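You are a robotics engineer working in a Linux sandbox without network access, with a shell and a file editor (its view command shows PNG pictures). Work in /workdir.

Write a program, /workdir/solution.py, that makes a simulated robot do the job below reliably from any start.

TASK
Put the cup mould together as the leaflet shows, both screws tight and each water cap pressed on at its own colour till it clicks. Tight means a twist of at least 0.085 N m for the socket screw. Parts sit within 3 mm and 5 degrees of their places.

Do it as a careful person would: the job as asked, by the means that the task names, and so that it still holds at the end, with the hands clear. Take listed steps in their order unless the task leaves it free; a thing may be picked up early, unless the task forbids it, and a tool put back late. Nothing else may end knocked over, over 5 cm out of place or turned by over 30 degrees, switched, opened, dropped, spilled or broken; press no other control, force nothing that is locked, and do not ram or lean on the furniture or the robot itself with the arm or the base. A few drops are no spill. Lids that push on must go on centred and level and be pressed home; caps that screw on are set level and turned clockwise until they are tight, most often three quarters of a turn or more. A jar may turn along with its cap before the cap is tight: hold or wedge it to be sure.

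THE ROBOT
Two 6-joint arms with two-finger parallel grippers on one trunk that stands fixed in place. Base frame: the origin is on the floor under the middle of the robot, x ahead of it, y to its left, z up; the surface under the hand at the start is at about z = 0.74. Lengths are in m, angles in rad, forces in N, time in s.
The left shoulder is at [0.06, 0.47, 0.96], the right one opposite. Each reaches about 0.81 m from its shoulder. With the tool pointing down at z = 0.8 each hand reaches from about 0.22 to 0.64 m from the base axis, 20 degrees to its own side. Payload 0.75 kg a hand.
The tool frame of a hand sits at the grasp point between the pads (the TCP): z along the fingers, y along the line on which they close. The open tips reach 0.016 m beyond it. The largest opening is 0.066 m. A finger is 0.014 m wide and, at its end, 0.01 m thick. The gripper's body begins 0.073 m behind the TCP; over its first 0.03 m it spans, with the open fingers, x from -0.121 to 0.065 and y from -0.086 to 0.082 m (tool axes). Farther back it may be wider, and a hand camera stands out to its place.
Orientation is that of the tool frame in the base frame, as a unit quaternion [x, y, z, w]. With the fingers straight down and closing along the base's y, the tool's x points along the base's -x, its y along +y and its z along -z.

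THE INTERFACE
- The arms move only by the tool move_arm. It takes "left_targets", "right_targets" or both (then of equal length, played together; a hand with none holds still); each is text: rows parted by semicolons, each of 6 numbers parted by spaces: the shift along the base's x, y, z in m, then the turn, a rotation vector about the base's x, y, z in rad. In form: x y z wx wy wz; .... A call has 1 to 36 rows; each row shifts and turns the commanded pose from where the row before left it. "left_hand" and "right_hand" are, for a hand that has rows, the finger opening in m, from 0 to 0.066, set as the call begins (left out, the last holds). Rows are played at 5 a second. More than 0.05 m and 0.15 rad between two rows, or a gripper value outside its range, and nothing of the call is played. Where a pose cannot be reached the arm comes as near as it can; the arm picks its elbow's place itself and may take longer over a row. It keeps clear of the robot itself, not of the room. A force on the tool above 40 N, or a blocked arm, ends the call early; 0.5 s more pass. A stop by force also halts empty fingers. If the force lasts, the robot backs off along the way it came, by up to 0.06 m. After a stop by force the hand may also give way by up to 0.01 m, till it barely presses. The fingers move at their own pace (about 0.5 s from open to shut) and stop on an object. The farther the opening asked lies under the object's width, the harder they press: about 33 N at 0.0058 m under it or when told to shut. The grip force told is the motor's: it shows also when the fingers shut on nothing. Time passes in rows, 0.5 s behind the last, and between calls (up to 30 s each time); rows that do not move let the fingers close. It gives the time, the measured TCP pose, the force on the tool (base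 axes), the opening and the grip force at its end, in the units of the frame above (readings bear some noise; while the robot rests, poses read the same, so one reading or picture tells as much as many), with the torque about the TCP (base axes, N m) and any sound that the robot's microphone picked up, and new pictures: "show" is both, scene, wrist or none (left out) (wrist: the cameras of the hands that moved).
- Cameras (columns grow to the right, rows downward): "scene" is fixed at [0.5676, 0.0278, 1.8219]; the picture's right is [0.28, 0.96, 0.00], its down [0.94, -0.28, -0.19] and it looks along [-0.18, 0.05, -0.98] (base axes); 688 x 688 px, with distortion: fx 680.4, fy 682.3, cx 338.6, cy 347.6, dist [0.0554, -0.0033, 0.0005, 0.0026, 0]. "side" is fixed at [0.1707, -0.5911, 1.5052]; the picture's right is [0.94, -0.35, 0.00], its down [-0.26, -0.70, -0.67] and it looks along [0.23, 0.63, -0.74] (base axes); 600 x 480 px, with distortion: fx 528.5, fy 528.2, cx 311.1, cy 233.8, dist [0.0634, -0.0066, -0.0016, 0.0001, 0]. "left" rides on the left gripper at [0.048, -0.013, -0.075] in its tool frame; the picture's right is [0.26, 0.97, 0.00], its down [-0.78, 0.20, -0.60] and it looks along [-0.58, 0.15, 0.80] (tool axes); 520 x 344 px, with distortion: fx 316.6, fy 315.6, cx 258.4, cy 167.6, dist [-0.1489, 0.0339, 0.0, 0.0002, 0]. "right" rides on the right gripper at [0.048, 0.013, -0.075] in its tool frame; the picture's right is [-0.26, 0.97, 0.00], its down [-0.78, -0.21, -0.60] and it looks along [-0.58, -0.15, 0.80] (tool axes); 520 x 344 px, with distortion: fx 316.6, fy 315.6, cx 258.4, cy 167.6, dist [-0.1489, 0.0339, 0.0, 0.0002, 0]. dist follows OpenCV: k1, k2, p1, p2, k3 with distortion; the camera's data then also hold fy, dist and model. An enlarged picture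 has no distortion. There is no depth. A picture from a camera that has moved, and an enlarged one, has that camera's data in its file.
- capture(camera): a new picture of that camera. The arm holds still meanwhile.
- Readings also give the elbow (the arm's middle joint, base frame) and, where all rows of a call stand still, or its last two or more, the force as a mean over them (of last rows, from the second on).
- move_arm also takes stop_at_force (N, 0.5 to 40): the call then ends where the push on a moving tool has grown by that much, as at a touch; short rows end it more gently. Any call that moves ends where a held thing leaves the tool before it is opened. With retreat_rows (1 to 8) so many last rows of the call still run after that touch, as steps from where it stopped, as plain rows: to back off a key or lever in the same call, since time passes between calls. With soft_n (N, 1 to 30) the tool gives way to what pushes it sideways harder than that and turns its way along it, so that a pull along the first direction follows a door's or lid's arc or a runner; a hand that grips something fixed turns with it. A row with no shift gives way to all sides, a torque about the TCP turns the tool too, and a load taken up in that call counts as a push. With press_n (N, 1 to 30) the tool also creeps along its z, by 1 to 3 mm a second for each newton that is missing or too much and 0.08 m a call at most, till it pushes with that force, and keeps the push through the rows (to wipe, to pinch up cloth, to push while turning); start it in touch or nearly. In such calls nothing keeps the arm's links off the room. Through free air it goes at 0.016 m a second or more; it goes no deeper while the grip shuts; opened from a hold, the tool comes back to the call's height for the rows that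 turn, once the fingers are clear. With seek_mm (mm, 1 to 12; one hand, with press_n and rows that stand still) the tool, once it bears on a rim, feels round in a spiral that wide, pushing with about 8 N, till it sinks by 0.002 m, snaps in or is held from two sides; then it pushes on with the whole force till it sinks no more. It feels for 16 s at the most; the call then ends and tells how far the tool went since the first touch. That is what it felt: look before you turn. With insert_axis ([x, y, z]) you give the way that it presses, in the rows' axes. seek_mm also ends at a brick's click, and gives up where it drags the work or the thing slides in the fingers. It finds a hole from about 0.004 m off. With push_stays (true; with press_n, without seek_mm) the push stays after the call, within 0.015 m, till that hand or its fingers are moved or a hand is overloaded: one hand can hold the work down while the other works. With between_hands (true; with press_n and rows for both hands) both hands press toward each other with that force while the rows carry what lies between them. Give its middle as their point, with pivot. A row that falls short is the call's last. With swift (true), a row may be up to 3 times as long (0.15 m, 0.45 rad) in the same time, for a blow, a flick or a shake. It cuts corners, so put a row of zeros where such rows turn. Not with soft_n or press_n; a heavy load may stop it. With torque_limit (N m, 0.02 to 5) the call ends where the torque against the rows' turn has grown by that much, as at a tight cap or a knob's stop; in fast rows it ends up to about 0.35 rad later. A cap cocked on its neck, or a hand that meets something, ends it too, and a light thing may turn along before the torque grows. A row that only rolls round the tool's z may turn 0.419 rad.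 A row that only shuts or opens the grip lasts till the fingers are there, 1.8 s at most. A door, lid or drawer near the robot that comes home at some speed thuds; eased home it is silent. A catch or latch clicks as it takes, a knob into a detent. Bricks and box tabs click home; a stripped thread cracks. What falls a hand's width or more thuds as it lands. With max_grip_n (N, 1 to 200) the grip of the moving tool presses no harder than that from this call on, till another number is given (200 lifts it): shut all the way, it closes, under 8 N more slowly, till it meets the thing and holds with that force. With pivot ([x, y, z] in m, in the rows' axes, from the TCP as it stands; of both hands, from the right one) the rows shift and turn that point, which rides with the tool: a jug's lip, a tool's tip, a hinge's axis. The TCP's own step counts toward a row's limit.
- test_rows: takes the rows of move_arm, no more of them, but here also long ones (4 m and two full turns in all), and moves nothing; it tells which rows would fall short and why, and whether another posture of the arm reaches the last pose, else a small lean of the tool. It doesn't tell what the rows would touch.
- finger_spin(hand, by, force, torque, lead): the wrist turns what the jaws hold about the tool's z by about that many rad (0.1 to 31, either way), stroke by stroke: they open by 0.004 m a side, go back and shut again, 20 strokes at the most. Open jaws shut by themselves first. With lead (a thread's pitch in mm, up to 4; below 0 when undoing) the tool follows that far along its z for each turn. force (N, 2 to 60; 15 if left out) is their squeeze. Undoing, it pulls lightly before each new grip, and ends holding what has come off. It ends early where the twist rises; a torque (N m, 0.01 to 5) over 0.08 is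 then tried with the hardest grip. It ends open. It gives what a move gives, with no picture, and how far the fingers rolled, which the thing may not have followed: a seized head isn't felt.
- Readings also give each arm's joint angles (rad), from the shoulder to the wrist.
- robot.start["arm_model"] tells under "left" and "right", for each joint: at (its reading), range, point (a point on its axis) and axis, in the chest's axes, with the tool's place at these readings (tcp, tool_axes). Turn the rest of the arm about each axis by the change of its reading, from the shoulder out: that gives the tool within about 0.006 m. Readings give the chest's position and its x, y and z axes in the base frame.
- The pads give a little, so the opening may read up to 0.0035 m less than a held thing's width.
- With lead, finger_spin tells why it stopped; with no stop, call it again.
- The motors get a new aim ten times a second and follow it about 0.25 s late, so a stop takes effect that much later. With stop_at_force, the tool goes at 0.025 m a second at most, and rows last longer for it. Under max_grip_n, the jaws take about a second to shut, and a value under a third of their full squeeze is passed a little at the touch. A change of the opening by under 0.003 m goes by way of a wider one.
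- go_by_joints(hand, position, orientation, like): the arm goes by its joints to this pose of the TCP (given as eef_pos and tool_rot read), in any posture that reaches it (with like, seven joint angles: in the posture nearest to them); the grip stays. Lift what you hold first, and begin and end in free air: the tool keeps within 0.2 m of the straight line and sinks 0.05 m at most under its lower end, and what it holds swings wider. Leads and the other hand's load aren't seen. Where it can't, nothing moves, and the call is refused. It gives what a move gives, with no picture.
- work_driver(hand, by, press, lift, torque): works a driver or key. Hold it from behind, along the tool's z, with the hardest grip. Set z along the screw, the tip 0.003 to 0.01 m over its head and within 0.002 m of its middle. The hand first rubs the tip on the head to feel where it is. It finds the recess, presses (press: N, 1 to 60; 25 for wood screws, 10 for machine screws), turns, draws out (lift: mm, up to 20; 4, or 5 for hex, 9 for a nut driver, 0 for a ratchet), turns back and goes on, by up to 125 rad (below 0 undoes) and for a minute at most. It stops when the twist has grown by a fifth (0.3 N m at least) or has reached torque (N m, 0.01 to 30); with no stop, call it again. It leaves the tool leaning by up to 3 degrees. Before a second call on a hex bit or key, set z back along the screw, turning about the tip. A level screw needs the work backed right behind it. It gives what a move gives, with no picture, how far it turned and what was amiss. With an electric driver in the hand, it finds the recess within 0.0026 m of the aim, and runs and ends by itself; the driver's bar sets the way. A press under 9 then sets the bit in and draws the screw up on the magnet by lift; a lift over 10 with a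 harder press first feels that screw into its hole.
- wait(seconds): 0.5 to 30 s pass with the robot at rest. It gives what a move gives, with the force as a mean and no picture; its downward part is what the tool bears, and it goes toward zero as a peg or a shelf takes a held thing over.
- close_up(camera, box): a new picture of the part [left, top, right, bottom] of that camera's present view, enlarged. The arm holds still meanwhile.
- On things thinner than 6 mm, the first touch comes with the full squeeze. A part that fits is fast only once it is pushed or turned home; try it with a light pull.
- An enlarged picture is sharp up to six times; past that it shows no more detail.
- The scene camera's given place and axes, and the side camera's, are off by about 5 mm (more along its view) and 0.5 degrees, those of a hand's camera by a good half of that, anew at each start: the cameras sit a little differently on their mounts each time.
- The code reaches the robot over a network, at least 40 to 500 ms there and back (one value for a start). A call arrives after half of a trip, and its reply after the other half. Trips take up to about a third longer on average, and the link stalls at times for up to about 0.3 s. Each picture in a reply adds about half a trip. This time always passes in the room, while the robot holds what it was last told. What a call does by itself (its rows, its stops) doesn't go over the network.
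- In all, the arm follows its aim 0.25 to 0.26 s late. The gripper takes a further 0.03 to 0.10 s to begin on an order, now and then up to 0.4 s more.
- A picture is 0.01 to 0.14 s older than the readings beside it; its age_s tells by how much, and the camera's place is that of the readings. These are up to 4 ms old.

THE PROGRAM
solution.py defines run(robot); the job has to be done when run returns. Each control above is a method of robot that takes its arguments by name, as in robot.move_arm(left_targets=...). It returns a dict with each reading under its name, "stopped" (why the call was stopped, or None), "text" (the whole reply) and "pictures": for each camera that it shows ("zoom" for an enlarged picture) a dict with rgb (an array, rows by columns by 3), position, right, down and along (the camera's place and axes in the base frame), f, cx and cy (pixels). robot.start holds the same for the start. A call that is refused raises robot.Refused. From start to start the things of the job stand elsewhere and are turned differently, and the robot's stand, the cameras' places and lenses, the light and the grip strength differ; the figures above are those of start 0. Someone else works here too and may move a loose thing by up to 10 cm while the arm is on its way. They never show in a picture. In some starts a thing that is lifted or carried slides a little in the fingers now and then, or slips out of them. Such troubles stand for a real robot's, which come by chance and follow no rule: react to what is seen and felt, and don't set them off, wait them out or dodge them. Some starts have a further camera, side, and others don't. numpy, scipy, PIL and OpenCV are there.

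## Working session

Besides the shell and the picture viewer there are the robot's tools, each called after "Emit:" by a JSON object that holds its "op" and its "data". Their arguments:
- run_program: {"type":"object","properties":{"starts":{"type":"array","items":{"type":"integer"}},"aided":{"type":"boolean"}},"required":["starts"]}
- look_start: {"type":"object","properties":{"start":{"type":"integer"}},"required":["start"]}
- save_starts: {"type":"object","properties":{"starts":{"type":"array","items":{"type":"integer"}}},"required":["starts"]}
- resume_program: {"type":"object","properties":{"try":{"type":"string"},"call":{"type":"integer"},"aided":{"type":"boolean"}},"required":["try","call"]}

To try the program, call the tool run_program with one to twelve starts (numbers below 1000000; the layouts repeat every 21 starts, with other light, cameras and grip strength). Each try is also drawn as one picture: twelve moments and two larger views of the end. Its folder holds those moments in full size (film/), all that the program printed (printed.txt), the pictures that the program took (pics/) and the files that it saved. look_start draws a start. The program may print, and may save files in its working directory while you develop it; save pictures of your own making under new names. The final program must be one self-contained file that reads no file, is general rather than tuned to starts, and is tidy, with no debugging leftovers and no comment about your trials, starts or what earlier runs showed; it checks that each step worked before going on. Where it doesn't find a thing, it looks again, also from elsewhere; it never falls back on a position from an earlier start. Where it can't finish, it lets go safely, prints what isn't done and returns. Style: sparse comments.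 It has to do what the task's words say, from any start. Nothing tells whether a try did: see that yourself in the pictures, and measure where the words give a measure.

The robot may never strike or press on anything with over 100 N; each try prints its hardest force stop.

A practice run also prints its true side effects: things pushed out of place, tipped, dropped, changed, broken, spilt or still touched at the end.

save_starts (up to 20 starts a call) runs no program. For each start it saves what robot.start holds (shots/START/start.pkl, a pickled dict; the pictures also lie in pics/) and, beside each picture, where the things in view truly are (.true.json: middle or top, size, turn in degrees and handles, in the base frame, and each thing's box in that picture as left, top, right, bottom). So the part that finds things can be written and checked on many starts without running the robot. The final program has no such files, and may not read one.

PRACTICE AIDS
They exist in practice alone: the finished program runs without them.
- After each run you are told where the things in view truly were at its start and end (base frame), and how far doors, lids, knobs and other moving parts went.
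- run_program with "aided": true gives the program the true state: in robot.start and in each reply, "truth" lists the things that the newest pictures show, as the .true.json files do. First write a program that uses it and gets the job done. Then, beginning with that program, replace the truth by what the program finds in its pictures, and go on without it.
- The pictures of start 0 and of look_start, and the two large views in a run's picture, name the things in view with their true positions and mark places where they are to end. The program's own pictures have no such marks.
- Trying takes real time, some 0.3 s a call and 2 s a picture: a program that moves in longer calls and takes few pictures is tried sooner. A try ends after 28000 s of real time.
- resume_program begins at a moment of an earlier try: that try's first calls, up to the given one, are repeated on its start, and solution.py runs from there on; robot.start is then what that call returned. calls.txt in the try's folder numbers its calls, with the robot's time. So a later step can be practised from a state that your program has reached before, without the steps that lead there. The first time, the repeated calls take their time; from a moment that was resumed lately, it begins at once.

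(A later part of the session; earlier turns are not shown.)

```bash
cd /workdir; cat src/arm.py
```

```text
OPEN = 0.066
PINCH = np.array([0.0041, 0, 0.0125])
TRAVEL = TABLE + 0.185
REACH = 0.596
STAND = (0.17, 0.825)
LOWEST = np.array([-1.75, -1.6, 0.48, -3.0, 0.22, -3.0])
HIGHEST = np.array([1.75, 1.21, 3.0, 3.0, 2.15, 3.0])
BAND = np.array([1.8, 12.5, 6.5, 2.2, 2.8, 3.0]) * 1e-3
GIVE = np.array([0, 2.1, 1.9, 14, 7.7, 0]) * 1e-3
JERK = np.array([0.8, 2.0, 2.2, 0.9, 1.7, 1.0]) * 1e-3
TICK = 1.534e-3
LOCAL = np.array([0.0005] * 3 + [0.0012] * 3)
ERRORS = np.r_[0.02, 0.012, 0.012, 0.06, 0.04, 0.04, [0.007] * 3, [0.002] * 3, LOCAL]


class Trouble(Exception):
    """A step did not work."""


def lever(r):
    """Carries a small motion, shift and turn, over to a point r away."""
    return np.block([[np.eye(3), np.cross(np.eye(3), r).T], [np.zeros((3, 3)), np.eye(3)]])


def raised(T, height):
    return pose(p=height * UP) @ T


def backed(T, distance):
    return T @ pose(p=-distance * UP)


def spaced(length):
    return np.linspace(0, length, 1 + int(np.ceil(length / 0.015)))


def straight(A, B, step):
    x = small_motion(B @ inv(A), A[:3, 3])
    n = 1 + int(max(np.linalg.norm(x[:3]) / step, np.linalg.norm(x[3:]) / 0.11))
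    return [motion(x * k / n, A[:3, 3]) @ A for k in range(1, n + 1)]


class Arm:
    """One arm. It learns its joints' friction from the readings, and where the hand truly is from pictures."""

    def __init__(self, robot, side):
        self.robot, self.side, self.reading = robot, side, robot.start
        self.load = self.hold = self.grip = self.shown = None
        self.push, self.opening, self.retreat, self.clicks, self.mishaps = 0.0, OPEN, (0, 0), 0, Counter()
        self.aim = fk(side, self.q + 0.7 * self.sag(self.q))
        self.band = BAND.copy()
        self.friction_cov = np.array([np.diag([0.004, b / 5]) ** 2 for b in BAND])
        self.errors, self.cov = np.zeros(18), np.diag(ERRORS ** 2)
        told = pose(Rotation.from_quat(self.read("tool_rot")).as_matrix(), self.read("eef_pos"))
        self.mount = inv(told) @ View(robot.start["pictures"][side]).T

    def read(self, name):
        return self.reading[f"{self.side}_{name}"]

    @property
    def q(self):
        return np.delete(self.read("joint angles"), 2) * JOINT_SIGN[self.side]

    @property
    def width(self):
        return self.read("gripper_width")

    def sag(self, q):
        """How far each joint's aim must lead to bear the weight of the arm and its load, and to push down."""
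        T, points, axes = chain(self.side, q)
        load = (MASS.get(self.load.kind, 0) if self.load else 0) - self.push / 9.81
        masses = ((0.8, points[1:3].mean(0), 1), (0.7, points[2:4].mean(0), 2), (1.2, apply(T, -0.12 * UP), 5),
                  (load, apply(T, PINCH), 5))
        return GIVE * sum(9.81 * m * (np.cross(at - points, UP) * axes).sum(1) * (np.arange(6) <= last)
                          for m, at, last in masses)

    def tool(self, q=None):
        e = self.errors
        T = motion(e[6:12], SHOULDER[self.side]) @ fk(self.side, (self.q if q is None else q) + e[:6])
        return motion(e[12:], T[:3, 3]) @ T

    def held(self):
        return self.tool() @ self.grip

    def nominal(self, T):
        T = T.copy()
        T[..., :3, 3] -= self.errors[12:15]
        T[..., :3, :3] = rot(-self.errors[15:]) @ T[..., :3, :3]
        return inv(motion(self.errors[6:12], SHOULDER[self.side])) @ T

    def joints(self, T):
        return ik(self.side, self.nominal(T)) - self.errors[:6]

    def meets_body(self, T):
        """Whether the hand comes near the robot's stand or the arm's own foot."""
        T, foot = self.nominal(T), SHOULDER[self.side]
        meets, near = np.array(np.linalg.norm(wrist(self.side, T)[..., :2], axis=-1) < 0.2), T[..., 0, 3] < 0.41
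        x, y, z = np.moveaxis(apply_each(T[near], hand_points(self.side, OPEN, 30)).astype(np.float32), -1, 0)
        stand = np.hypot(np.maximum(x - STAND[0], 0), np.maximum(z - STAND[1], 0)) < 0.032
        meets[near] |= (stand | (np.hypot(x - foot[0], y - foot[1]) < 0.125)).any(-1)
        return meets

    def reaches(self, T):
        q = self.joints(T)
        fit = np.array(((q > LOWEST) & (q < HIGHEST)).all(-1) & (q[..., 2] + self.errors[2] > LOWEST[2]))
        fit[fit] = ~self.meets_body(T[fit])
        return fit

    def slopes(self, q, point):
        """How the hand moves at the point with each of the hidden errors."""
        to_point = lever(point - fk(self.side, q)[:3, 3])
        return np.hstack([to_point @ jacobian(self.side, q), lever(point - SHOULDER[self.side]), to_point])

    def learn(self, q, point, x, C):
        """Takes in that the hand was seen x, with covariance C, away from where it was thought to be."""
        H = self.slopes(q, point)
        gain = self.cov @ H.T @ np.linalg.inv(H @ self.cov @ H.T + C)
        self.errors = self.errors + gain @ x
        self.cov = self.cov - gain @ H @ self.cov

    def forget(self, before, after):
        keep = np.r_[np.ones(12), np.full(6, np.exp(-np.linalg.norm(after - before) / 0.5))]
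        self.errors, self.cov = self.errors * keep, self.cov * np.outer(keep, keep)
        J = jacobian(self.side, after) * (after != before) * 0.3 * TICK
        self.cov[12:, 12:] += np.diag((1 - keep[12:] ** 2) * LOCAL ** 2) + J @ J.T

    def call(self, control, **arguments):
        before = self.q
        try:
            self.reading = control(**arguments)
        except self.robot.Refused as refusal:
            self.lose_aim()
            raise Trouble(f"the {self.side} arm refused: {refusal}") from None
        self.clicks += bool(re.search("heard.*(click|snap)", self.reading["text"]))
        self.forget(before, self.q)

    def lose_aim(self):
        """A stop sets the aim to the measured pose, from which the arm sinks as far as friction lets it."""
        self.push = 0.0
        sag = self.sag(self.q)
        self.aim = fk(self.side, self.q + sag - np.clip(sag, -self.band, self.band))
        self.friction_cov[:, 0, 0] = (2 * BAND + 0.005) ** 2

    def play(self, aims, opening=None, **options):
        rows = []
        for T in aims:
            x = small_motion(T @ inv(self.aim), self.aim[:3, 3])
            n = 1 + int(max(np.linalg.norm(x[:3]) / 0.049, np.linalg.norm(x[3:]) / 0.148))
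            rows += [" ".join(f"{v:.7f}" for v in x / n)] * n
            self.aim = T
        if opening is not None:
            options[f"{self.side}_hand"] = float(np.clip(opening, 0, OPEN))
        for i in range(0, len(rows), 36):
            self.call(self.robot.move_arm, **{f"{self.side}_targets": ";".join(rows[i:i + 36])}, **options)
            if self.reading["stopped"] or "out of reach" in self.reading["text"]:
                self.lose_aim()
                raise Trouble(f"the {self.side} arm was stopped: {self.reading['stopped'] or 'out of reach'}")

    def follow(self, path, opening=None, free=True, push=0.0, **options):
        """Goes through these joint angles, each joint's aim leading by what its friction takes, and eases to rest."""
        start = last = self.q
        aims = [ik(self.side, self.aim)]
        command, way = aims[0] - self.sag(start), np.zeros(6)
        self.push = push
        for q in path:
            moves = np.abs(q - last) > 0.3 * TICK
            way = np.where(moves, np.sign(q - last), way)
            last = np.where(moves, q, last)
            command = np.where(moves, q + way * self.band, command)
            aims.append(command + self.sag(last))
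        while np.abs(aims[-1] - aims[-2]).max() > 0.004:
            aims.insert(-1, (aims[-1] + aims[-2]) / 2)
        self.play([fk(self.side, q) for q in aims[1:] + aims[-1:]], opening, **options)
        LOG.append((self.side, free, start, last, way, command, self.q, self.band.copy(), len(path)))  #D
        if free and not push:
            self.learn_friction(command - self.q - way * self.band, way, np.linalg.norm(last - start))

    def learn_friction(self, misses, way, distance):
        command = ik(self.side, self.aim)
        for j, P in enumerate(self.friction_cov):
            P += np.diag([0.003, 0.05 * BAND[j]]) ** 2 * (0.01 + min(distance, 1.5))
            if way[j]:
                h = np.array([1, way[j]])
                gain = P @ h / (h @ P @ h + (2 * JERK[j]) ** 2)
                command[j] -= gain[0] * misses[j]
                self.band[j] = np.clip(self.band[j] + gain[1] * misses[j], 0.5 * BAND[j], 1.7 * BAND[j])
                P -= np.outer(gain, h @ P)
        self.aim = fk(self.side, command)

    def go(self, poses, opening=None, free=True, **options):
        self.follow([self.joints(T) for T in poses], opening, free, **options)

    def line(self, T, step=0.02, opening=None, free=True, **options):
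        self.go(straight(self.tool(), T, step), opening, free, **options)

    def rub(self, point, push, radius, shift=np.zeros(3)):
        """Pushes down while the point slides by shift and circles. Shoulder and elbow keep their aims."""
        joints = [0, 3, 4, 5]
        J = self.slopes(self.q, point)[:, joints] * np.array([1, 1, 0.3, 0.05, 0.05, 0.08])[:, None]
        steps = np.zeros((6, 3))
        steps[joints] = np.linalg.pinv(J)[:, :3]
        sizes = np.r_[0, 0, 0.5, [1] * 9, 0.5, 0] if radius else np.zeros(3)
        places = [shift * min(1, k / 3) + radius * size * rz(k * np.pi / 4)[:, 0] for k, size in enumerate(sizes)]
        self.follow([self.q + steps @ p for p in places], free=False, push=push)

    def slant(self, point):
        """How the point moves, for each unit that it rises, when the shoulder alone moves."""
        way = self.slopes(self.q, point)[:3, 1]
        return way / way[2]

    def dip(self, point, depth):
        """Lowers the point by the shoulder alone, so that the other joints add no scatter."""
        step = -depth / self.slopes(self.q, point)[2, 1] * np.eye(6)[1]
        self.follow([self.q + k * step for k in (0.5, 1)], free=False)

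    def relax(self, opening=None):
        self.push = 0.0
        self.play([fk(self.side, self.q + self.sag(self.q))] * 2, opening)

    def set_fingers(self, opening, **options):
        self.play([self.aim] * 2, opening, **options)

    def settle(self, T, point, slack, tries):
        """Brings the hand to T, within slack at the point, by as few joints as will do: each adds its own scatter."""
        for attempt in range(tries + 1):
            error = small_motion(T @ inv(self.tool()), point) / slack
            if np.linalg.norm(error) < 1 or attempt == tries:
                return np.linalg.norm(error) < 1
            J = self.slopes(self.q, point)[:, :6] / slack[:, None]
            options = []
            for joints in (list(c) for n in range(1, 7) for c in combinations(range(6), n)):
                step = np.zeros(6)
                step[joints] = np.linalg.lstsq(J[:, joints], error, rcond=None)[0]
                options.append((((error - J @ step) ** 2).sum() + ((J * JERK)[:, joints] ** 2).sum(), step))
            self.follow([self.q + min(options, key=first)[1]])

    def polar(self, T):
        """The wrist's bearing and distance from the shoulder, the tool's height, its heading off that bearing, its lean."""
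        x, y, _ = wrist(self.side, T)
        bearing, heading = np.arctan2(y, x), np.arctan2(-T[0, 1], T[1, 1])
        lean = np.arctan2(T[:3, 2] @ rz(heading)[:, 0], -T[2, 2])
        roll = ik(self.side, T)[5]
        return np.array([bearing, np.hypot(x, y), T[2, 3], wrap(heading - bearing + roll) - roll, lean])

    def from_polar(self, c):
        R = tool_rot(c[0] + c[3], c[4])
        return pose(R, [*(SHOULDER[self.side] + c[1] * rz(c[0])[:, 0] + HAND * R[:, 2])[:2], c[2]])

    def ascent(self, T, height):
        """Poses from T straight up by height, drawn in where that is out of reach."""
        poses = np.array([raised(T, z) for z in spaced(max(height, 0))])
        W = wrist(self.side, self.nominal(poses))
        out, most = np.hypot(W[:, 0], W[:, 1]), np.clip(np.linalg.norm(W[0]), REACH, REACH + 0.002)
        poses[:, :2, 3] -= W[:, :2] * np.maximum(1 - np.sqrt(most ** 2 - W[:, 2] ** 2) / out, 0)[:, None]
        return list(poses)

    def way_up(self, T, lift=0.0, back=0.0):
        """Poses from T up by lift, back along the fingers, and on up to travelling height."""
        way = self.ascent(T, lift)
        way += [backed(way[-1], d) for d in spaced(back)[1:]]
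        long = self.load is not None and (self.load.kind == "key" or self.load.overturned)
        return way + self.ascent(way[-1], TRAVEL + 0.035 * long - way[-1][2, 3])[1:]

    def sweep(self, *stations):
        poses = []
        for a, b in zip(stations, stations[1:]):
            d = np.abs(b - a)
            n = 1 + int(max(np.hypot(0.7 * d[0], np.hypot(d[1], d[2])) / 0.04, (d[0] + d[3] + d[4]) / 0.13))
            poses += [self.from_polar(a + (b - a) * k / n) for k in range(1, n + 1)]
        return poses

    def folded(self, bearing):
        """A resting pose near the shoulder; the bearing counts outward."""
        bearing *= np.sign(SHOULDER[self.side][1])
        return pose(tool_rot(bearing), SHOULDER[self.side] + rz(bearing) @ (0.26, 0, 0.02))

    def shadow(self, T, eye):
        """The share of the table that the arm, with its hand at T, hides from the eye."""
        joints = chain(self.side, ik(self.side, T))[1]
        P = np.vstack([np.linspace(a, b, 8) for a, b in zip(joints[1:4], [*joints[2:4], T[:3, 3]])])
        rays = grid((X, 0.24, 0.02), (Y, 0.5, 0.02)) + (0.48, 0, TABLE) - eye
        misses = np.linalg.norm(np.cross(rays[:, None], P - eye), axis=2).min(1) / np.linalg.norm(rays, axis=1)
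        return np.mean(misses < 0.07)

    def view(self):
        view = View(self.robot.capture(camera=self.side)["pictures"][self.side])
        view.q, view.told = self.q, view.T
        view.T = self.tool() @ self.mount
        snapshot(self)  #D
        return view

    def enlarge(self, view, point, width):
        """An enlarged picture, about that wide at the point, of the view just taken."""
        extent = np.array([view.w, view.h]) * np.clip(width / pixel_size(view, point) / view.w, 1 / 6, 1)
        corner = np.clip(view.project(point) - extent / 2, 0, (view.w, view.h) - extent)
        box = [int(b) for b in (*corner, *(corner + extent))]
        near = View(self.robot.close_up(camera=self.side, box=box)["pictures"]["zoom"])
        near.T = view.T @ inv(view.told) @ near.T
        return near

    def own_fingers(self, q=None):
        return fingers(self.width, 1.0), self.tool(q)

    def calibrate_mount(self, views):
        """Finds where the camera truly sits on the hand from the open fingers in its pictures."""
        shape, here = fingers(self.width), np.eye(4)
        shifts, found = grid(*[(e, 0.011, 0.001) for e in np.eye(3)]), []
        for view in views:
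            view.T = self.mount
        E = outline(views[0], shape, here)
        start = shifts[sum(shift_scores(view, E, here, shifts, 3) for view in views).argmax()]
        for view in views:
            D = align(view, [(shape, here)], [], self.mount[:3, 3], [0.003] * 3 + [0.005] * 3, start=np.r_[start, 0, 0, 0])[0]
            found.append(small_motion(D, self.mount[:3, 3]))
        self.mount = inv(motion(np.median(found, 0), self.mount[:3, 3])) @ self.mount

    def lost_load(self):
        return self.width < self.hold.width - 0.0055

    def feel_load(self):
        if self.lost_load():
            raise Trouble(f"the {self.load.kind} has slipped from the fingers")

    def check_grip(self, view):
        """Measures how the part sits in the fingers; if it shows worse than before, it may have slid."""
        self.feel_load()
        thing, tool = self.load, self.tool()
        held, pinch, across = tool @ self.grip, apply(tool, PINCH), tool[:3, 1]
        up = held[:3, 2] if abs(held[:3, 2] @ across) < 0.9 else tool[:3, 2]
        up = -up if up @ tool[:3, 2] > 0 else up
        ahead = np.cross(across, up)
        shifts = [0.0008 * ahead, 0.0001 * across, 0.0006 * up]
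        turns = [0.002 * ahead, 0.015 * across, (1e-6 if thing.round else 0.003) * up]
        spread = np.array([np.r_[s, 0, 0, 0] for s in shifts] + [np.r_[0, 0, 0, t] for t in turns]).T

        def fit(reaches, rise=0.0, tilt=0.0):
            T = motion(np.r_[rise * up, tilt * across], pinch) @ held
            D, share, _ = align(view, [(thing.solids, T)], [self.own_fingers()], pinch, spread, reaches, spacing=2.0)
            return share, D @ T

        share, T = fit((3, 2, 2))
        if share < min(self.shown - 0.06, 0.8) or share < 0.55:
            starts = [(rise, 0) for rise in np.arange(0.006, -0.02, -0.003)] + [(0, tilt) for tilt in (-0.14, -0.07, 0.07, 0.14)]
            other = max((fit((8, 6, 4, 3, 2, 2), *start) for start in starts), key=first)
            log("   wide", round(share, 2), round(other[0], 2), (small_motion(other[1] @ inv(held), pinch) * 1e3).round(1))  #D
            if other[0] > share + 0.06:
                share, T = other
        thing.T, self.grip, self.shown = T, inv(tool) @ T, share
        x = small_motion(inv(self.first_grip) @ self.grip, np.zeros(3))  #D
        log("   in hand", round(share, 2), (x[:3] * 1e3).round(2), np.degrees(x[3:]).round(2))  #D

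    def locate(self, view, bodies, hiding=(), doubt=0.0):
        """Finds the hand from where known things show in its picture; doubt is how well they are known."""
        view.T = self.tool(view.q) @ self.mount
        eye, hiding = view.T[:3, 3], [self.own_fingers(view.q), *hiding]
        E = scene_outline(view, bodies, hiding, 7)
        if len(E) < 40:
            return 0.0
        H = self.slopes(view.q, eye)
        prior = 4 * H @ self.cov @ H.T + np.diag([(doubt + 0.0004) ** 2] * 3 + [0.001 ** 2] * 3)
        shift, turn = (np.sqrt(np.trace(prior[k, k]) / 3) for k in (slice(3), slice(3, 6)))
        reach = min(0.04, 1.5 * (shift + 0.2 * turn))
        start, reaches = np.zeros(6), (8, 6, 4, 3, 2, 2)
        if reach > 0.005:
            right, down, along = view.T[:3, :3].T
            shifts = grid((right, reach, 0.003), (down, reach, 0.003), (along, reach / 2, 0.007))
            fits = []
            for spin in grid((along, min(0.11, 1.5 * turn), 0.035)):
                scores = shift_scores(view, E, motion(np.r_[0, 0, 0, spin], eye), shifts, 6)
                fits.append((scores.max(), np.r_[shifts[scores.argmax()], spin]))
            start, reaches = max(fits, key=first)[1], (14, 12, 10, *reaches)
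            prior += np.diag([0.003 ** 2] * 3 + [0.015 ** 2] * 3)
        D, share, C = align(view, bodies, hiding, eye, np.linalg.cholesky(prior), reaches, start)
        x = small_motion(inv(D), eye)
        log("   locate", len(E), round(share, 2), (small_motion(inv(D), self.tool(view.q)[:3, 3]) * 1e3).round(1), round(reach * 1e3, 1))  #D
        if share > 0.55:
            self.learn(view.q, eye, x, C + np.diag([doubt ** 2 + 1e-9] * 3 + [(2 * doubt) ** 2 + 1e-8] * 3))
            view.T = self.tool(view.q) @ self.mount
        return share
```

```bash
cd /workdir; cat dev/p1.py; cat dev/t.py; cat dev/sn.py; cat dev/p9.py; cat dev/mock.py | head -80
```

```text
exec(open('dev/geo.py').read())
import time
class R: pass
LEAF=pickle.load(open('my/leaf.pkl','rb'))
def mkworld(i):
    w=World(None); B=true_base(i); w.things=[Thing('base',B),Thing('rack',B@RACK_BEHIND),Thing('key',B@HOLDER_BESIDE@IN_HOLDER),Thing('holder',B@HOLDER_BESIDE),Thing('leaflet',LEAF[i][0] if i not in (4,11,13) else B@pose(p=(0,.27,0)))]
    w.things+=[Thing(k,T) for k,T in truth(i)]
    if i not in (4,11,13) and w.has_room('red cap',LEAF[i][1]): w.things.append(Thing('red cap',LEAF[i][1]))
    return w
def mkarms(i):
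    r=R(); r.start=pickle.load(open(f'shots/{i}/start.pkl','rb')); return [Arm(r,s) for s in('left','right')]
if __name__=='__main__' and sys.argv[0].endswith('p1.py'):
  for i in map(int,sys.argv[1:]):
    arms=mkarms(i); w=mkworld(i); w.red_side=1; B=w.one('base').T; t0=time.time(); out=[]; P=Planner(w,arms)
    for stage,step in enumerate(STEPS):
        n=0
        while P.goals(step.kind) and P.waiting(step.kind) and n<6:
            n+=1
            try: m=P.next_move(stage)
            except Trouble as e:
                t=P.waiting(step.kind)[0]; out.append(f'FAIL {e} {(inv(B)@t.T)[:2,3]*1e3}'); t.T=P.goals(step.kind)[0]; t.placed=True; continue
            p=m.plan
            if p.cost>14 or not m.final: out.append(f'{m.thing.kind}:{p.arm.side[0]}{np.degrees(p.hold.lean):.0f}/{p.take.cost:.0f}/{p.put.cost:.0f}'+(f'{p.take.way}' if p.take.way[1] else '')+(f'b{p.take.back}' if p.take.back>.06 else '')+('' if m.final else f'@{stage}{((inv(B)@m.thing.T)[:2,3]*1e3).round()}->{((inv(B)@m.goal)[:2,3]*1e3).round()}')+('WEB' if p.hold.cost>29 else ''))
            m.thing.T=m.goal; m.thing.placed=m.final
    print(i,B[:2,3].round(2),' '.join(out),round(time.time()-t0),flush=True)
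exec(open('dev/sn.py').read()); exec(open('dev/p1.py').read().split("if __name__")[0].split('\n',1)[1])
run='029_start60'; S=snaps(run); ps=sorted(S)
for p in (ps[10],118):
    w=snapworld(S[p]); w.red_side=1; arms=mkarms(18); P=Planner(w,arms); B=w.one('base').T
    for a in arms:
        s=[S[q] for q in ps if q<=p and S[q]['side']==a.side][-1]; a.errors=s['errors']
    print(p,'rack',(inv(B)@w.one('rack').T)[:2,3]*1e3)
    for t in P.waiting('screw'):
        print((inv(B)@t.T)[:2,3]*1e3,[round(P.take_cost(t,P.foreseen(k,t)),1) for k in range(8)], P.take_cost(t,w.bodies(t)))
exec(open('dev/dl.py').read())
def picfiles(run): return sorted((f for f in glob.glob(f'runs/{run}/pics/*.png') if '/000_' not in f),key=lambda f:int(f.split('/')[-1].split('_')[0]))
def pic(run,p):
    f=picfiles(run)[p-1]; j=json.load(open(f[:-3]+'json')) if os.path.exists(f[:-3]+'json') else None
    return cv2.imread(f)[...,::-1].copy(),j
import os
def snaps(run): return {s['p']:s for s in pickle.load(open(f'runs/{run}/log.pkl','rb'))[1]}
def snapview(run,p,S=None):
    s=(S or snaps(run))[p]; rgb,j=pic(run,p)
    v=View(dict(j,rgb=rgb)); v.T=s['tool']@s['mount']; v.q=s['q']; return v,s
def snapworld(s):
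    w=World(None); w.things=[]
    for k,T,pl in s['things']:
        t=Thing(k,T.copy()); t.placed=pl; w.things.append(t)
    w.corrections=s['corrections']; return w
def sceneview(run,p,corr,white=None):
    rgb,j=pic(run,p); v=View(dict(j,rgb=rgb)); v.T=corr@v.T; v.white=table_colour(v) if white is None else white; return v
def snaparm(s):
    a=Arm.__new__(Arm); a.side=s['side']; a.errors=s['errors'].copy(); a.cov=s['cov'].copy(); a.mount=s['mount']; a.load=None
    a.reading={a.side+'_joint angles':np.insert(s['q']*JOINT_SIGN[a.side],2,0),a.side+'_gripper_width':s['width']}; return a
def handview(run,p,S,w):
    v,s=snapview(run,p,S); a=snaparm(s); a.locate(v,w.bodies(w.one('leaflet')),doubt=0.001); v.white=table_colour(v,[a.own_fingers(),*w.bodies()]); return v,a
exec(open('dev/sn.py').read()); exec(open('dev/p1.py').read().split("if __name__")[0].split('\n',1)[1])
def log(*a): pass
cases=[('022_start0',28,'screw'),('022_start0',71,'insert'),('022_start0',81,'bush'),('022_start0',116,'screw'),('022_start14',30,'bush'),('022_start14',77,'insert'),('022_start14',106,'pillar'),('022_start3',103,'bush'),('022_start10',83,'bush'),('022_start3',55,'wedge'),('022_start11',100,'plate')]
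for run,p,kind in cases[3:]:
    S=snaps(run); w=snapworld(S[min([q for q in S if q>p] or [max(S)])]); w.red_side=1; arms=mkarms(int(run.split('start')[1])); t0=time.time()
    if kind=='wedge':
        w.things=[t for t in w.things if not(t.kind=='pillar' and t.fallen)]; T=pose(rz(1.75)@ry(0.42)); T[:3,3]=np.array([0.5985,0.0869,0.7913])-0.035*T[:3,2]; t=Thing('pillar',T); w.things.append(t); kind='pillar'
    elif kind=='plate':
        t=Thing('stripper',bedded(SHAPES['stripper'][0],upright(0.1,(0.48,0.357,0.74)),w.bodies())); w.things.append(t); kind='stripper'
    else: t=[t for t in w.things if t.kind==kind and t.fallen][-1]
    P=Planner(w,arms); out=[]
    for u in w.things:
        if u is not t and u.kind==kind: u.loose=False
    for u in w.things: P.times[u]=99
    for n in range(4):
        try: m=P.next_move(STAGE[kind])
        except Trouble as e: out.append(str(e)); break
        pl=m.plan; out.append(f'{pl.arm.side[0]} lean {np.degrees(pl.hold.lean):.0f} w {pl.hold.width*1e3:.0f} {pl.take.cost:.0f}/{pl.put.cost:.0f} -> {m.goal[:2,3].round(2)} up {m.goal[2,2]:.1f}'); t.T=m.goal
        if m.final: break
    print(run,p,kind,out,round(time.time()-t0),flush=True)
# dry run of the job's logic: ideal arms, no real vision
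import sys
exec(open('dev/p1.py').read().split("if __name__")[0]); exec(''.join(open(f'src/{n}.py').read() for n in('scout','fitter','job')))
GIVE=GIVE*0; BAND=BAND*1e-3
def align(view,bodies,fixed,pivot,spread,*a,**k): return np.eye(4),0.9,np.eye(6)*1e-8
def match(*a): return 0.8,1.0,(0,0)
def pinpoint(view,bodies,others,pivot,doubt): return np.eye(4),0.9,doubt
HEAD=[0.3]
def socket_heading(*a):
    if 'read_socket' in [f.name for f in traceback.extract_stack()]: HEAD[0]-=0.3
    return HEAD[0]%(np.pi/3),0.5
def slide(view,solids,T,*a): return T
def track(looks,solids,T): return T,0.6
def table_colour(*a): return np.ones(3)
World.best_posture=lambda s,t,looks:(0.6,t.T)
World.picture=lambda *a,**k:None
World.tiles=lambda *a:None
World.find_key=lambda *a:None
World.look_again=lambda s,*a:s.find_parts() or []
World.look_with_hand=lambda s,*a:s.missing() and s.find_parts()
Arm.locate=lambda *a,**k:0.9
Arm.calibrate_mount=lambda *a:None
Arm.learn_friction=lambda *a:None
orub=Arm.rub
def rub(s,point,push,radius,shift=np.zeros(3)):
    orub(s,point,push,radius,shift)
    if s.load and radius>=0.001 and push<9: s.line(raised(s.tool(),-0.006))
Arm.rub=rub
otake=Job.take
def take(s,thing,plan): s.robot.robot.w=plan.hold.width; otake(s,thing,plan)
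Job.take=take
class Ears(Arm):
    pass
orub2=Arm.rub
def rub2(s,point,push,*a):
    orub2(s,point,push,*a); s.clicks+=push==10
Arm.rub=rub2
def dump(): pass
class Mock:
    Refused=RuntimeError
    def __init__(s,i,fails=()):
        s.start=pickle.load(open(f'shots/{i}/start.pkl','rb')); s.r=dict(s.start); s.r['text']=''; s.n=0; s.fails=fails; s.w=0.01
        s.aim={a:fk(a,np.delete(s.r[a+'_joint angles'],2)*JOINT_SIGN[a]) for a in('left','right')}
    def move_arm(s,**k):
        s.r=dict(s.r); s.n+=1; s.r['stopped']=None; s.r['pictures']={}
        for a in s.aim:
            if a+'_targets' in k:
                rows=k[a+'_targets'].split(';'); assert len(rows)<=36
                for row in rows:
                    x=np.array(row.split(),float); assert np.linalg.norm(x[:3])<=.05 and np.linalg.norm(x[3:])<=.15
                    s.aim[a]=motion(x,s.aim[a][:3,3])@s.aim[a]
                s.r['t']+=len(rows)*.2+.5
                s.r[a+'_joint angles']=np.insert(ik(a,s.aim[a])*JOINT_SIGN[a],2,0)
                if a+'_hand' in k:
                    o=k[a+'_hand']; s.r[a+'_gripper_width']=o if o else (0.009 if 'run_in' in [f.name for f in traceback.extract_stack()] else s.w-.001)
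                st=[f.name for f in traceback.extract_stack()]; s.tq=getattr(s,'tq',0)+0.03 if 'tighten' in st and not {'peck','travel','take'}&set(st) else 0; s.r[a+'_wrist_torque']=[0,0,s.tq]
                if s.n in s.fails: s.r['stopped']='mock'; s.r[a+'_gripper_width']=0 if s.n%2 else s.r[a+'_gripper_width']
        return s.r
    def capture(s,camera): return {'pictures':{camera:s.start['pictures'][camera]}}
    def close_up(s,camera,box): return {'pictures':{'zoom':s.start['pictures'][camera]}}
i=int(sys.argv[1]); LOGFILE.append(open('my/mock.txt','w'))
robot=Counted(Mock(i,[int(a) for a in sys.argv[2:]])); job=Job(robot); WORLD.append(job.world); W0=mkworld(i)
def ff(s,camera): s.things=[Thing(t.kind,t.T) for t in W0.things]; s.red_side=1; return None,None
World.find_fixtures=ff
count=[0]
def fp(s,*a,**k):
    count[0]+=1
    if count[0]%6==0:
        for kind in s.missing():
            s.things.append(Thing(kind,next(t.T for t in W0.things if t.kind==kind and all(np.abs(u.T-t.T).max()>1e-3 for u in s.things if u.kind==kind))))
World.find_parts=fp
job.work(); print('\n'.join(NOTES)); print(CALLS)
```

```bash
cd /workdir; cat src/world.py
```

```text
PLATES = ("stripper", "cavity", "runner")
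COUNT = {"stripper": 1, "cavity": 1, "runner": 1, "pillar": 2, "collar": 1, "ring": 2, "insert": 2, "core": 2,
         "red cap": 1, "blue cap": 1, "bush": 1, "screw": 2}
SYMMETRIC = ("ring", "collar", "pillar")
HALF_TURN = pose(rz(np.pi))
RACK_BEHIND, HOLDER_BESIDE = pose(p=(0, 0.137, 0)), pose(p=(0.24, 0.135, 0))
LIKELY = 0.42
IN_HOLDER = pose(p=KEY_FOOT * MM * UP)


class Thing:
    def __init__(self, kind, T):
        self.kind, self.T, self.solids = kind, T, SHAPES[kind]
        self.loose, self.round = kind in COUNT, isinstance(self.solids[0], Turned)
        self.placed, self.examined, self.turned, self.twist, self.heading = False, False, 0.0, 0.0, None

    @property
    def body(self):
        return self.solids, self.T

    @property
    def fallen(self):
        return self.T[2, 2] < 0.9

    @property
    def overturned(self):
        return self.kind in PLATES and self.fallen

    @property
    def level(self):
        """The height of the face on which a round part rests."""
        r, z = self.solids[0].profile.T
        return self.T[2, 3] + (z * self.T[2, 2] - r * np.hypot(*self.T[:2, 2])).min()

    @property
    def middle(self):
        return apply(self.T, (self.solids[0].lo + self.solids[0].hi) / 2)


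def gap(P, bodies, far=0.05):
    """How far each of the points lies from the nearest body, up to far."""
    out = np.full(P.shape[:-1], far)
    for solids, T in bodies:
        local = apply(inv(T), P)
        for s in solids:
            near = ((local > s.lo - far) & (local < s.hi + far)).all(-1)
            if near.any():
                out[near] = np.minimum(out[near], s.gap(local[near]))
    return out


def tilts(most, step):
    """Turns that lean an upright axis, by up to so many degrees, in all directions."""
    return [rz(yaw) @ ry(tilt) for tilt in np.radians(np.arange(step, most, step))
            for yaw in np.linspace(0, 2 * np.pi, round(360 / step * np.sin(tilt)), endpoint=False)]


def aslant(kind):
    """All leaning postures of a round part, each with its lowest point a little over the origin."""
    things = [Thing(kind, pose(R)) for R in tilts(85 if kind in SYMMETRIC else 170, 13)]
    return [pose(p=[*-t.middle[:2], 0.014 - t.level]) @ t.T for t in things]


def leans(solids, T, bodies):
    """Whether a body in this pose touches another thing, without reaching far into any."""
    P = apply(T, solids[0].skin)
    gaps = gap(P, bodies)
    return -0.012 < gaps.min() < 0.002 and np.mean(gaps < -0.002) < 0.2 and P[:, 2].min() > TABLE - 0.002


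def heights(P, bodies):
    """How high the bodies rise over these points of the table."""
    levels = np.arange(0.002, 0.1, 0.002)
    return (levels * (gap(P[..., None, :] + np.outer(levels - 0.001, UP), bodies, 0.002) < 0)).max(-1)


def bedded(solid, T, bodies):
    """The pose in which a plate comes to rest, from flat on the table at T, on what lies there."""
    x, y, _ = solid.hi - 0.003
    P = apply(T, grid((X, 1.01 * x, x / 20), (Y, 1.01 * y, y / 6)))
    rises = np.c_[np.ones(len(P)), (P - T[:3, 3])[:, :2]]
    lift, a, b = linprog((1, 0, 0), -rises, -heights(P, bodies), bounds=(None, None)).x
    return motion(np.array([0, 0, lift, np.arctan(b), -np.arctan(a), 0]), T[:3, 3]) @ T


def rolled(kind, quarters):
    """How a plate rests on the plane z = 0 after so many quarter turns about its length."""
    _, y, z = SHAPES[kind][0].hi
    R = rot((quarters * np.pi / 2, 0, 0))
    return pose(R, (y if quarters % 2 else z / 2) * UP - z / 2 * R[:, 2])


def on_end(kind, sign):
    x, _, z = SHAPES[kind][0].hi
    return pose(ry(sign * np.pi / 2), (-sign * z / 2, 0, x))


def true_face(view, kind, T, others):
    """The plate's pose T or, if its screw holes show mirrored, the pose in which it is turned over."""
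    scores = []
    for U in (T, T @ rolled(kind, 2)):
        E = outline(view, SHAPES[kind], U, others, 1.5)
        E = E[np.hypot(*(np.abs(E[:, :2]) - np.multiply(SCREW_HOLE, MM)).T) < 0.004]
        scores.append(shift_scores(view, E, U, grid((U[:3, 0], 0.0011, 0.0005), (U[:3, 1], 0.0011, 0.0005)), 2).max() if len(E) > 8 else np.nan)
    log("   faces", kind, np.round(scores, 2))  #D
    return T @ rolled(kind, 2) if scores[1] > scores[0] + 0.15 else T


def pose_of(view, bodies):
    """The share of the bodies' edges that shows, and the first body's pose, when they are fitted as one."""
    T = bodies[0][1]
    D, share, _ = align(view, bodies, [], T[:3, 3], [0.01] * 5 + [0.03], (10, 8, 6, 4, 3, 2, 2))
    return share, D @ T


def colour_fits(kind, warm, red):
    if kind == "red cap":
        return red > 0.2 and red > 0.72 * warm
    if kind == "blue cap":
        return warm < -0.12
    if kind == "stripper":
        return warm < -0.04
    if kind in ("core", "collar"):
        return warm > 0.1 and red < 0.72 * warm
    return -0.08 < warm < (0.45 if kind == "ring" else 0.2)


class World:
    """What stands where. Its frame is the base frame, but for the scene camera's error along the table."""

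    def __init__(self, robot):
        self.robot = robot
        self.things = []
        self.corrections = {}
        self.upset, self.not_there, self.lost, self.on_mould = set(), [], [], True
        self.red_side = self.old_edges = None

    def bodies(self, *but):
        return [t.body for t in self.things if t not in but]

    def one(self, kind):
        return next(t for t in self.things if t.kind == kind)

    def top(self):
        """The plate that lies uppermost in the mould, or the base."""
        return max((t for t in self.things if t.kind == "base" or t.placed and t.kind in PLATES), key=lambda t: t.T[2, 3])

    def missing(self):
        return [k for k, n in COUNT.items() if sum(t.kind == k for t in self.things) < n]

    def picture(self, camera, box=None, white=None):
        if box is None:
            view = View(self.robot.capture(camera=camera)["pictures"][camera])
        else:
            view = View(self.robot.close_up(camera=camera, box=[int(b) for b in box])["pictures"]["zoom"])
        view.T = self.corrections.get(camera, np.eye(4)) @ view.T
        view.white = table_colour(view) if white is None else white
        return view

    def enlarge(self, camera, whole, uv, size):
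        size = min(int(size), whole.w)
        extent = np.array([size, size * whole.h // whole.w])
        corner = np.clip(uv - extent / 2, 0, (whole.w, whole.h) - extent).astype(int)
        return self.picture(camera, [*corner, *(corner + extent)], whole.white)

    def mould_view(self, camera, whole, base):
        points = np.vstack([apply(base @ pose(p=(0, y, z)), SHAPES["base"][1].skin) for y, z in ((0, 0.06), (0.09, 0))])
        uv = whole.project(points)
        size = (np.ptp(uv, axis=0) * (1, whole.w / whole.h)).max()
        return self.enlarge(camera, whole, (uv.min(0) + uv.max(0)) / 2, size + 16)

    def tiles(self, camera, whole):
        """Enlarged pictures that cover the table."""
        uv = plan_view(whole, 0.02, 0.02)[0][2:-2, 3:-3].reshape(-1, 2)
        uv = uv[whole.within(uv)]
        size = int(whole.w * 0.00062 / pixel_size(whole, self.one("base").middle))
        extent = np.array([size, size * whole.h // whole.w])
        counts = np.maximum(np.ceil((np.ptp(uv, axis=0) - 30) / (extent - 30)), 1).astype(int)
        us, vs = (np.linspace(a, b, n) for a, b, n in zip(uv.min(0) + extent / 2, uv.max(0) - extent / 2, counts))
        return [self.enlarge(camera, whole, np.array([u, v]), size) for u in us for v in vs
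                if (np.abs(uv - (u, v)) < extent / 2 - 15).all(1).sum() > 6]

    def find_fixtures(self, camera):
        whole = self.picture(camera)
        for guess in flat_search(whole, SHAPES["base"][0], 3):
            view = self.mould_view(camera, whole, guess)
            share, seen = max((pose_of(view, [(SHAPES["base"], guess @ turn)]) for turn in (np.eye(4), HALF_TURN)),
                              key=first)
            if share > 0.55:
                break
        else:
            raise Trouble("the mould's base is not in sight")
        both = pose_of(view, [(SHAPES["base"], seen), (SHAPES["rack"], seen @ RACK_BEHIND)])
        if both[0] > 0.85 * share:
            seen = both[1]
        eye = view.T[:3, 3]
        place = eye + (seen[:3, 3] - eye) * (TABLE - eye[2]) / (seen[2, 3] - eye[2])
        base = pose(rz(np.arctan2(seen[1, 0], seen[0, 0])), place)
        self.corrections[camera] = base @ inv(seen)
        for v in (whole, view):
            v.T = self.corrections[camera] @ v.T
        warm = tint(view, view.project(apply(base, [[(s * (NIPPLE[0] + 10) * MM, NIPPLE[1] * MM, 0.012) for s in (1, -1)]])))[0]
        self.red_side = 1 if warm[0, 0] > warm[0, 1] else -1
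        self.things = [Thing("base", base), Thing("leaflet", find_leaflet(whole, base))]
        tiles = self.tiles(camera, whole)
        self.old_edges = [cv2.dilate(view.edges(), np.ones((3, 3))) > 0.4 for view in tiles]
        self.find_fixture(tiles, "rack", [base @ RACK_BEHIND, *flat_search(whole, SHAPES["rack"][0], 2)])
        self.find_key(whole, tiles)
        return whole, tiles

    def find_fixture(self, views, kind, guesses):
        score, T = max((self.try_fit(views, kind, T @ turn) for T in guesses for turn in (np.eye(4), HALF_TURN)), key=first)
        self.things.append(Thing(kind, T))
        log(kind, round(score, 2), ((inv(self.one("base").T) @ T)[:2, 3] * 1e3).round(1), np.degrees(np.arctan2(T[1, 0], T[0, 0])).round())  #D

    def find_key(self, whole, tiles):
        base, handle = self.one("base").T, find_handle(whole)
        self.things = [t for t in self.things if t.kind not in ("key", "holder")]
        under = pose(base[:3, :3], handle[:3, 3])
        self.find_fixture(tiles, "key", [base @ HOLDER_BESIDE @ IN_HOLDER, handle @ IN_HOLDER])
        self.find_fixture(tiles, "holder", [base @ HOLDER_BESIDE, under, under @ pose(rz(np.pi / 2))])

    def try_fit(self, views, kind, T, others=()):
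        """A score for such a thing near T, and the pose in which it fits best."""
        thing, others = Thing(kind, T), [*self.bodies(), *others]
        view = clearest(views, thing.middle)
        thing.T = slide(view, thing.solids, T, others)
        if kind in PLATES and kind in self.upset:
            thing.T = true_face(view, kind, thing.T, others)
        return self.score(view, thing, others), thing.T

    def score(self, view, thing, others):
        score, sight, colour = match(view, thing.solids, thing.T, others)
        score *= min(1.0, 0.5 + sight)
        if not thing.loose or score < 0.15:
            return score
        if not colour_fits(thing.kind, *colour):
            return 0.0
        errors = sum(np.linalg.norm(t.middle - thing.middle) < 0.008 and t.T[:3, 2] @ thing.T[:3, 2] > 0.8 for t in self.not_there)
        if not self.expected(thing.kind, thing.T):
            score *= 0.7 if thing.round and thing.level > TABLE + 0.008 else min(1.0, 0.25 + 0.85 * novelty(view, thing, others))
        return score - 0.12 * errors

    def expected(self, kind, T):
        """Whether T is a place in the rack, or the one in which such a part was last known."""
        places = [t.T[:3, 3] for t in self.lost if t.kind == kind] + list(self.rack_holes()) * (kind == "pillar")
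        return T[2, 2] > 0.9 and any(np.linalg.norm(p - T[:3, 3]) < 0.003 for p in places)

    def taken(self, kind, T):
        return any(t.kind == kind and np.linalg.norm(t.middle - Thing(kind, T).middle) < 0.008 for t in self.things)

    def has_room(self, kind, T):
        P = np.vstack([Thing(kind, T).middle, apply(T, SHAPES[kind][0].skin)])
        return not self.taken(kind, T) and (self.expected(kind, T) or gap(P, self.bodies()).min() > -0.0025)

    def rack_holes(self):
        rack = self.one("rack")
        return apply(rack.T, [(x, y, 0.004) for x, y, d in rack.solids[0].holes if d > 0.012])

    def accept(self, views, guesses, others=()):
        """Takes in the best of the guesses, (kind, pose) pairs, for the things that are missing."""
        fits = [(*self.try_fit(views, kind, T, others), kind) for kind, T in guesses]
        for score, T, kind in sorted(fits, key=lambda f: -f[0]):
            if score > LIKELY and kind in self.missing() and self.has_room(kind, T):
                thing = Thing(kind, T)
                if self.score(clearest(views, thing.middle), thing, [*self.bodies(), *others]) > LIKELY:
                    self.things.append(thing)
                    log("   found", kind, round(score, 2), T[:3, 3], T[:3, 2].round(2))  #D

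    def strange_spots(self, views, others):
        """Places on the table near which a picture shows edges that no known thing explains."""
        spots = np.array([(x, y, TABLE) for x in np.arange(*AREA[:, 0], 0.04) for y in np.arange(*AREA[:, 1], 0.04)])
        strange, around = {}, grid((X, 0.04, 0.01), (Y, 0.04, 0.01))
        for view in views:
            edges = (view.edges() > 0.56) & (distances(view, [*self.bodies(), *others]) > 6)
            strange[view] = cv2.distanceTransform((~edges).astype(np.uint8), cv2.DIST_L2, 3)
        for spot in spots:
            view = clearest(views, spot + 0.01 * UP)
            uv, reach = view.project(spot + 0.01 * UP), 0.036 / pixel_size(view, spot)
            if reach > 20 and view.within(uv, -reach / 2) and view.sample(uv[None, None], strange[view])[0, 0] < reach:
                if on_table(view, view.project(spot + around)[None]).mean() > 0.2:
                    yield spot

    def postures(self, kind):
        """How such a part may stand or, once it has been upset, lie on a level face."""
        rests = SHAPES[kind][0].rests() if kind in self.upset else []
        lying = [pose(rz(a)) @ T for T in rests if T[2, 2] > -0.9 for a in np.arange(24) * np.pi / 12]
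        return [np.eye(4), *lying, *(T for T in rests if T[2, 2] < -0.9 and kind not in SYMMETRIC)]

    def guesses(self, views, kind, spots, others):
        postures, out = self.postures(kind), []
        found = [cell_search(clearest(views, p + 0.015 * UP), SHAPES[kind], pose(p=p) @ T, 0.02) for p in spots for T in postures]
        for score, T in sorted(found, key=lambda f: -f[0]):
            if score > 0.35 and len(out) < 12 + len(postures) and self.has_room(kind, T):
                if all(np.linalg.norm((T - U)[:3, 3]) > 0.004 + 0.006 * (T[2, 2] < 0.9) or T[:3, 2] @ U[:3, 2] < 0.8 for U in out):
                    out.append(T)
        scores = [self.score(clearest(views, T[:3, 3]), Thing(kind, T), [*self.bodies(), *others]) + 0.1 * (1 - k / len(out))
                  for k, T in enumerate(out)]
        return [(kind, out[k]) for k in np.argsort(scores)[::-1][:6 if len(postures) == 1 else 10]]

    def plate_guesses(self, view, kind):
        """A plate lies flat or, once it has been upset, on other things or on its side."""
        plate = SHAPES[kind][0]
        flat, (x, y, z) = flat_search(view, plate, 4), plate.hi / MM
        if kind not in self.upset:
            return flat
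        on_side = [T @ rolled(kind, 1) for T in flat_search(view, slab(2 * x, z, 0, 2 * y), 3)]
        return flat + [bedded(plate, T, self.bodies()) for T in flat] + on_side

    def decks(self):
        """Places on the mould where a part may have been left."""
        top, spots = self.top(), apply(self.one("base").T, grid((X, 0.12, 0.04), (Y, 0.04, 0.04)) + 0.012 * UP)
        return [*spots, *apply(top.T, grid((X, 0.08, 0.04), (Y, 0.01, 0.01)) + top.solids[0].hi[2] * UP)]

    def find_parts(self, whole, views, others=()):
        """Looks for the parts that are missing, on the table, in the rack and, if need be, on the mould."""
        likely = [(t.kind, t.T) for t in self.lost] + [("pillar", pose(p=p)) for p in self.rack_holes()]
        for group in (PLATES, [k for k in COUNT if k not in (*PLATES, "screw")], ["screw"]):
            known = 0
            while known < len(self.things) and (kinds := [k for k in self.missing() if k in group]):
                known = len(self.things)
                if group is PLATES:
                    guesses = [(k, T) for k in kinds for T in self.plate_guesses(whole, k)]
                else:
                    spots = [*self.strange_spots(views, others), *(self.decks() if self.on_mould else ())]
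                    guesses = [g for k in kinds for g in self.guesses(views, k, spots, others)]
                    log("   spots", len(spots))  #D
                self.accept(views, guesses + [g for g in likely if g[0] in kinds], others)

    def best_posture(self, thing, looks):
        """The score and the pose with which a part fits best in all these pictures, each with the fingers in it."""
        kind, solids, others = thing.kind, thing.solids, self.bodies(thing)
        for view, hand in looks:
            view.discount(view.project(scene_outline(view, [*others, hand], [], 2)[:, :3]), 10)

        def fit(T, half, step, slack, rise):
            shifts = grid((X, half, step), (Y, half, step), (UP, half * rise, step))
            scores = sum(shift_scores(view, outline(view, solids, T, (), 10, -1e4), T, shifts, slack) for view, _ in looks)
            return scores.max(), pose(p=shifts[scores.argmax()]) @ T

        def refine(T, leaning):
            middle = Thing(kind, T).middle
            axes = T[:3, :2].T if leaning else [UP]
            spins = (motion(np.r_[0, 0, 0, spin], middle) for spin in grid(*[(axis, 0.121, 0.06) for axis in axes]))
            T = max((fit(spin @ T, 0.0031, 0.001, 4, leaning) for spin in spins), key=first)[1]
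            for view, hand in looks * leaning:
                T = align(view, [(solids, T)], [*others, hand], middle, [0.001] * 3 + [0.03] * 3, (4, 3, 2))[0] @ T
            fits = [(view, Thing(kind, slide(view, solids, T, [*others, hand], 4)), [*others, hand]) for view, hand in looks]
            scores = sorted(self.score(*f) for f in fits)
            return np.mean(scores + scores[1:] * 2) * (not leaning or leans(solids, T, others)), T

        spot, found = pose(p=[*thing.middle[:2], thing.level]), [(0, thing.T)]
        holes = [p for p in self.rack_holes() if kind == "pillar" and np.hypot(*(p - thing.middle)[:2]) < 0.06]
        wedged = [pose(R, p + 0.022 * UP - 0.006 * R[:, 2]) for p in holes for R in tilts(45, 6)]
        for leaning, half, poses in ((0, 0.03, spot @ self.postures(kind)), (1, 0.0031, wedged), (1, 0.03, spot @ aslant(kind))):
            if max(found, key=first)[0] < 0.42:
                rough = [fit(T, half, 0.003, 10, leaning * min(0.018 / half, 1)) for T in poses]
                found += [refine(T, leaning) for _, T in sorted(rough, key=first)[-12:]]
        log("   postures", [(round(float(s), 2), *T[:3, 2].round(1).tolist()) for s, T in sorted(found, key=first)[::-1][:5]])  #D
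        return max(found, key=first)

    def revise(self, whole, views, others=()):
        """Forgets the loose parts that do not show where they should, and looks for those that are missing."""
        for thing in [t for t in self.things if t.loose and not t.placed]:
            view, rest = clearest(views, thing.middle), [*self.bodies(thing), *others]
            if view.within(view.project(thing.middle), 10) and pixel_size(view, thing.middle) < 0.0013:
                T = slide(view, thing.solids, thing.T, rest)
                score, sight, _ = match(view, thing.solids, T, rest)
                log("   still there", thing.kind, round(score, 2), round(sight, 2), ((T - thing.T)[:2, 3] * 1e3).round(1))  #D
                if sight > 0.75 and score < 0.25:
                    self.things.remove(thing)
                elif sight > 0.75 and score > 0.6 and np.linalg.norm((T - thing.T)[:3, 3]) > 0.003:
                    thing.T = T
        if self.missing():
            log("   looking for", self.missing())  #D
            self.find_parts(whole, views, others)
            log("   missing", self.missing())  #D

    def changes(self, views):
        """The places where the scene camera shows most edges that it did not show at first, off the known parts."""
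        amount, spots = 0, []
        for view, old in zip(views, self.old_edges):
            new = (view.edges() > 0.52) & ~old & (distances(view, [t.body for t in self.things if t.loose]) > 5)
            uv, x, y = plan_view(view, 0.015, 0.004)
            amount = np.maximum(amount, view.sample(uv, cv2.GaussianBlur(np.float32(new), (0, 0), 14)) * view.within(uv))
        while amount.max() > 0.03 and len(spots) < 3:
            j, i = np.unravel_index(amount.argmax(), amount.shape)
            spots.append(np.array([x[i], y[j], TABLE]))
            log("   change", spots[-1], amount.max().round(3))  #D
            cv2.circle(amount, (int(i), int(j)), 15, 0, -1)
        return spots

    def look_again(self, camera):
        """Revises what stands where; gives the places that have changed."""
        whole = self.picture(camera)
        tiles = self.tiles(camera, whole)
        self.revise(whole, tiles)
        return self.changes(tiles)

    def look_with_hand(self, view, own_fingers):
        view.white = table_colour(view, [own_fingers, *self.bodies()])
        self.revise(view, [view], [own_fingers])
```

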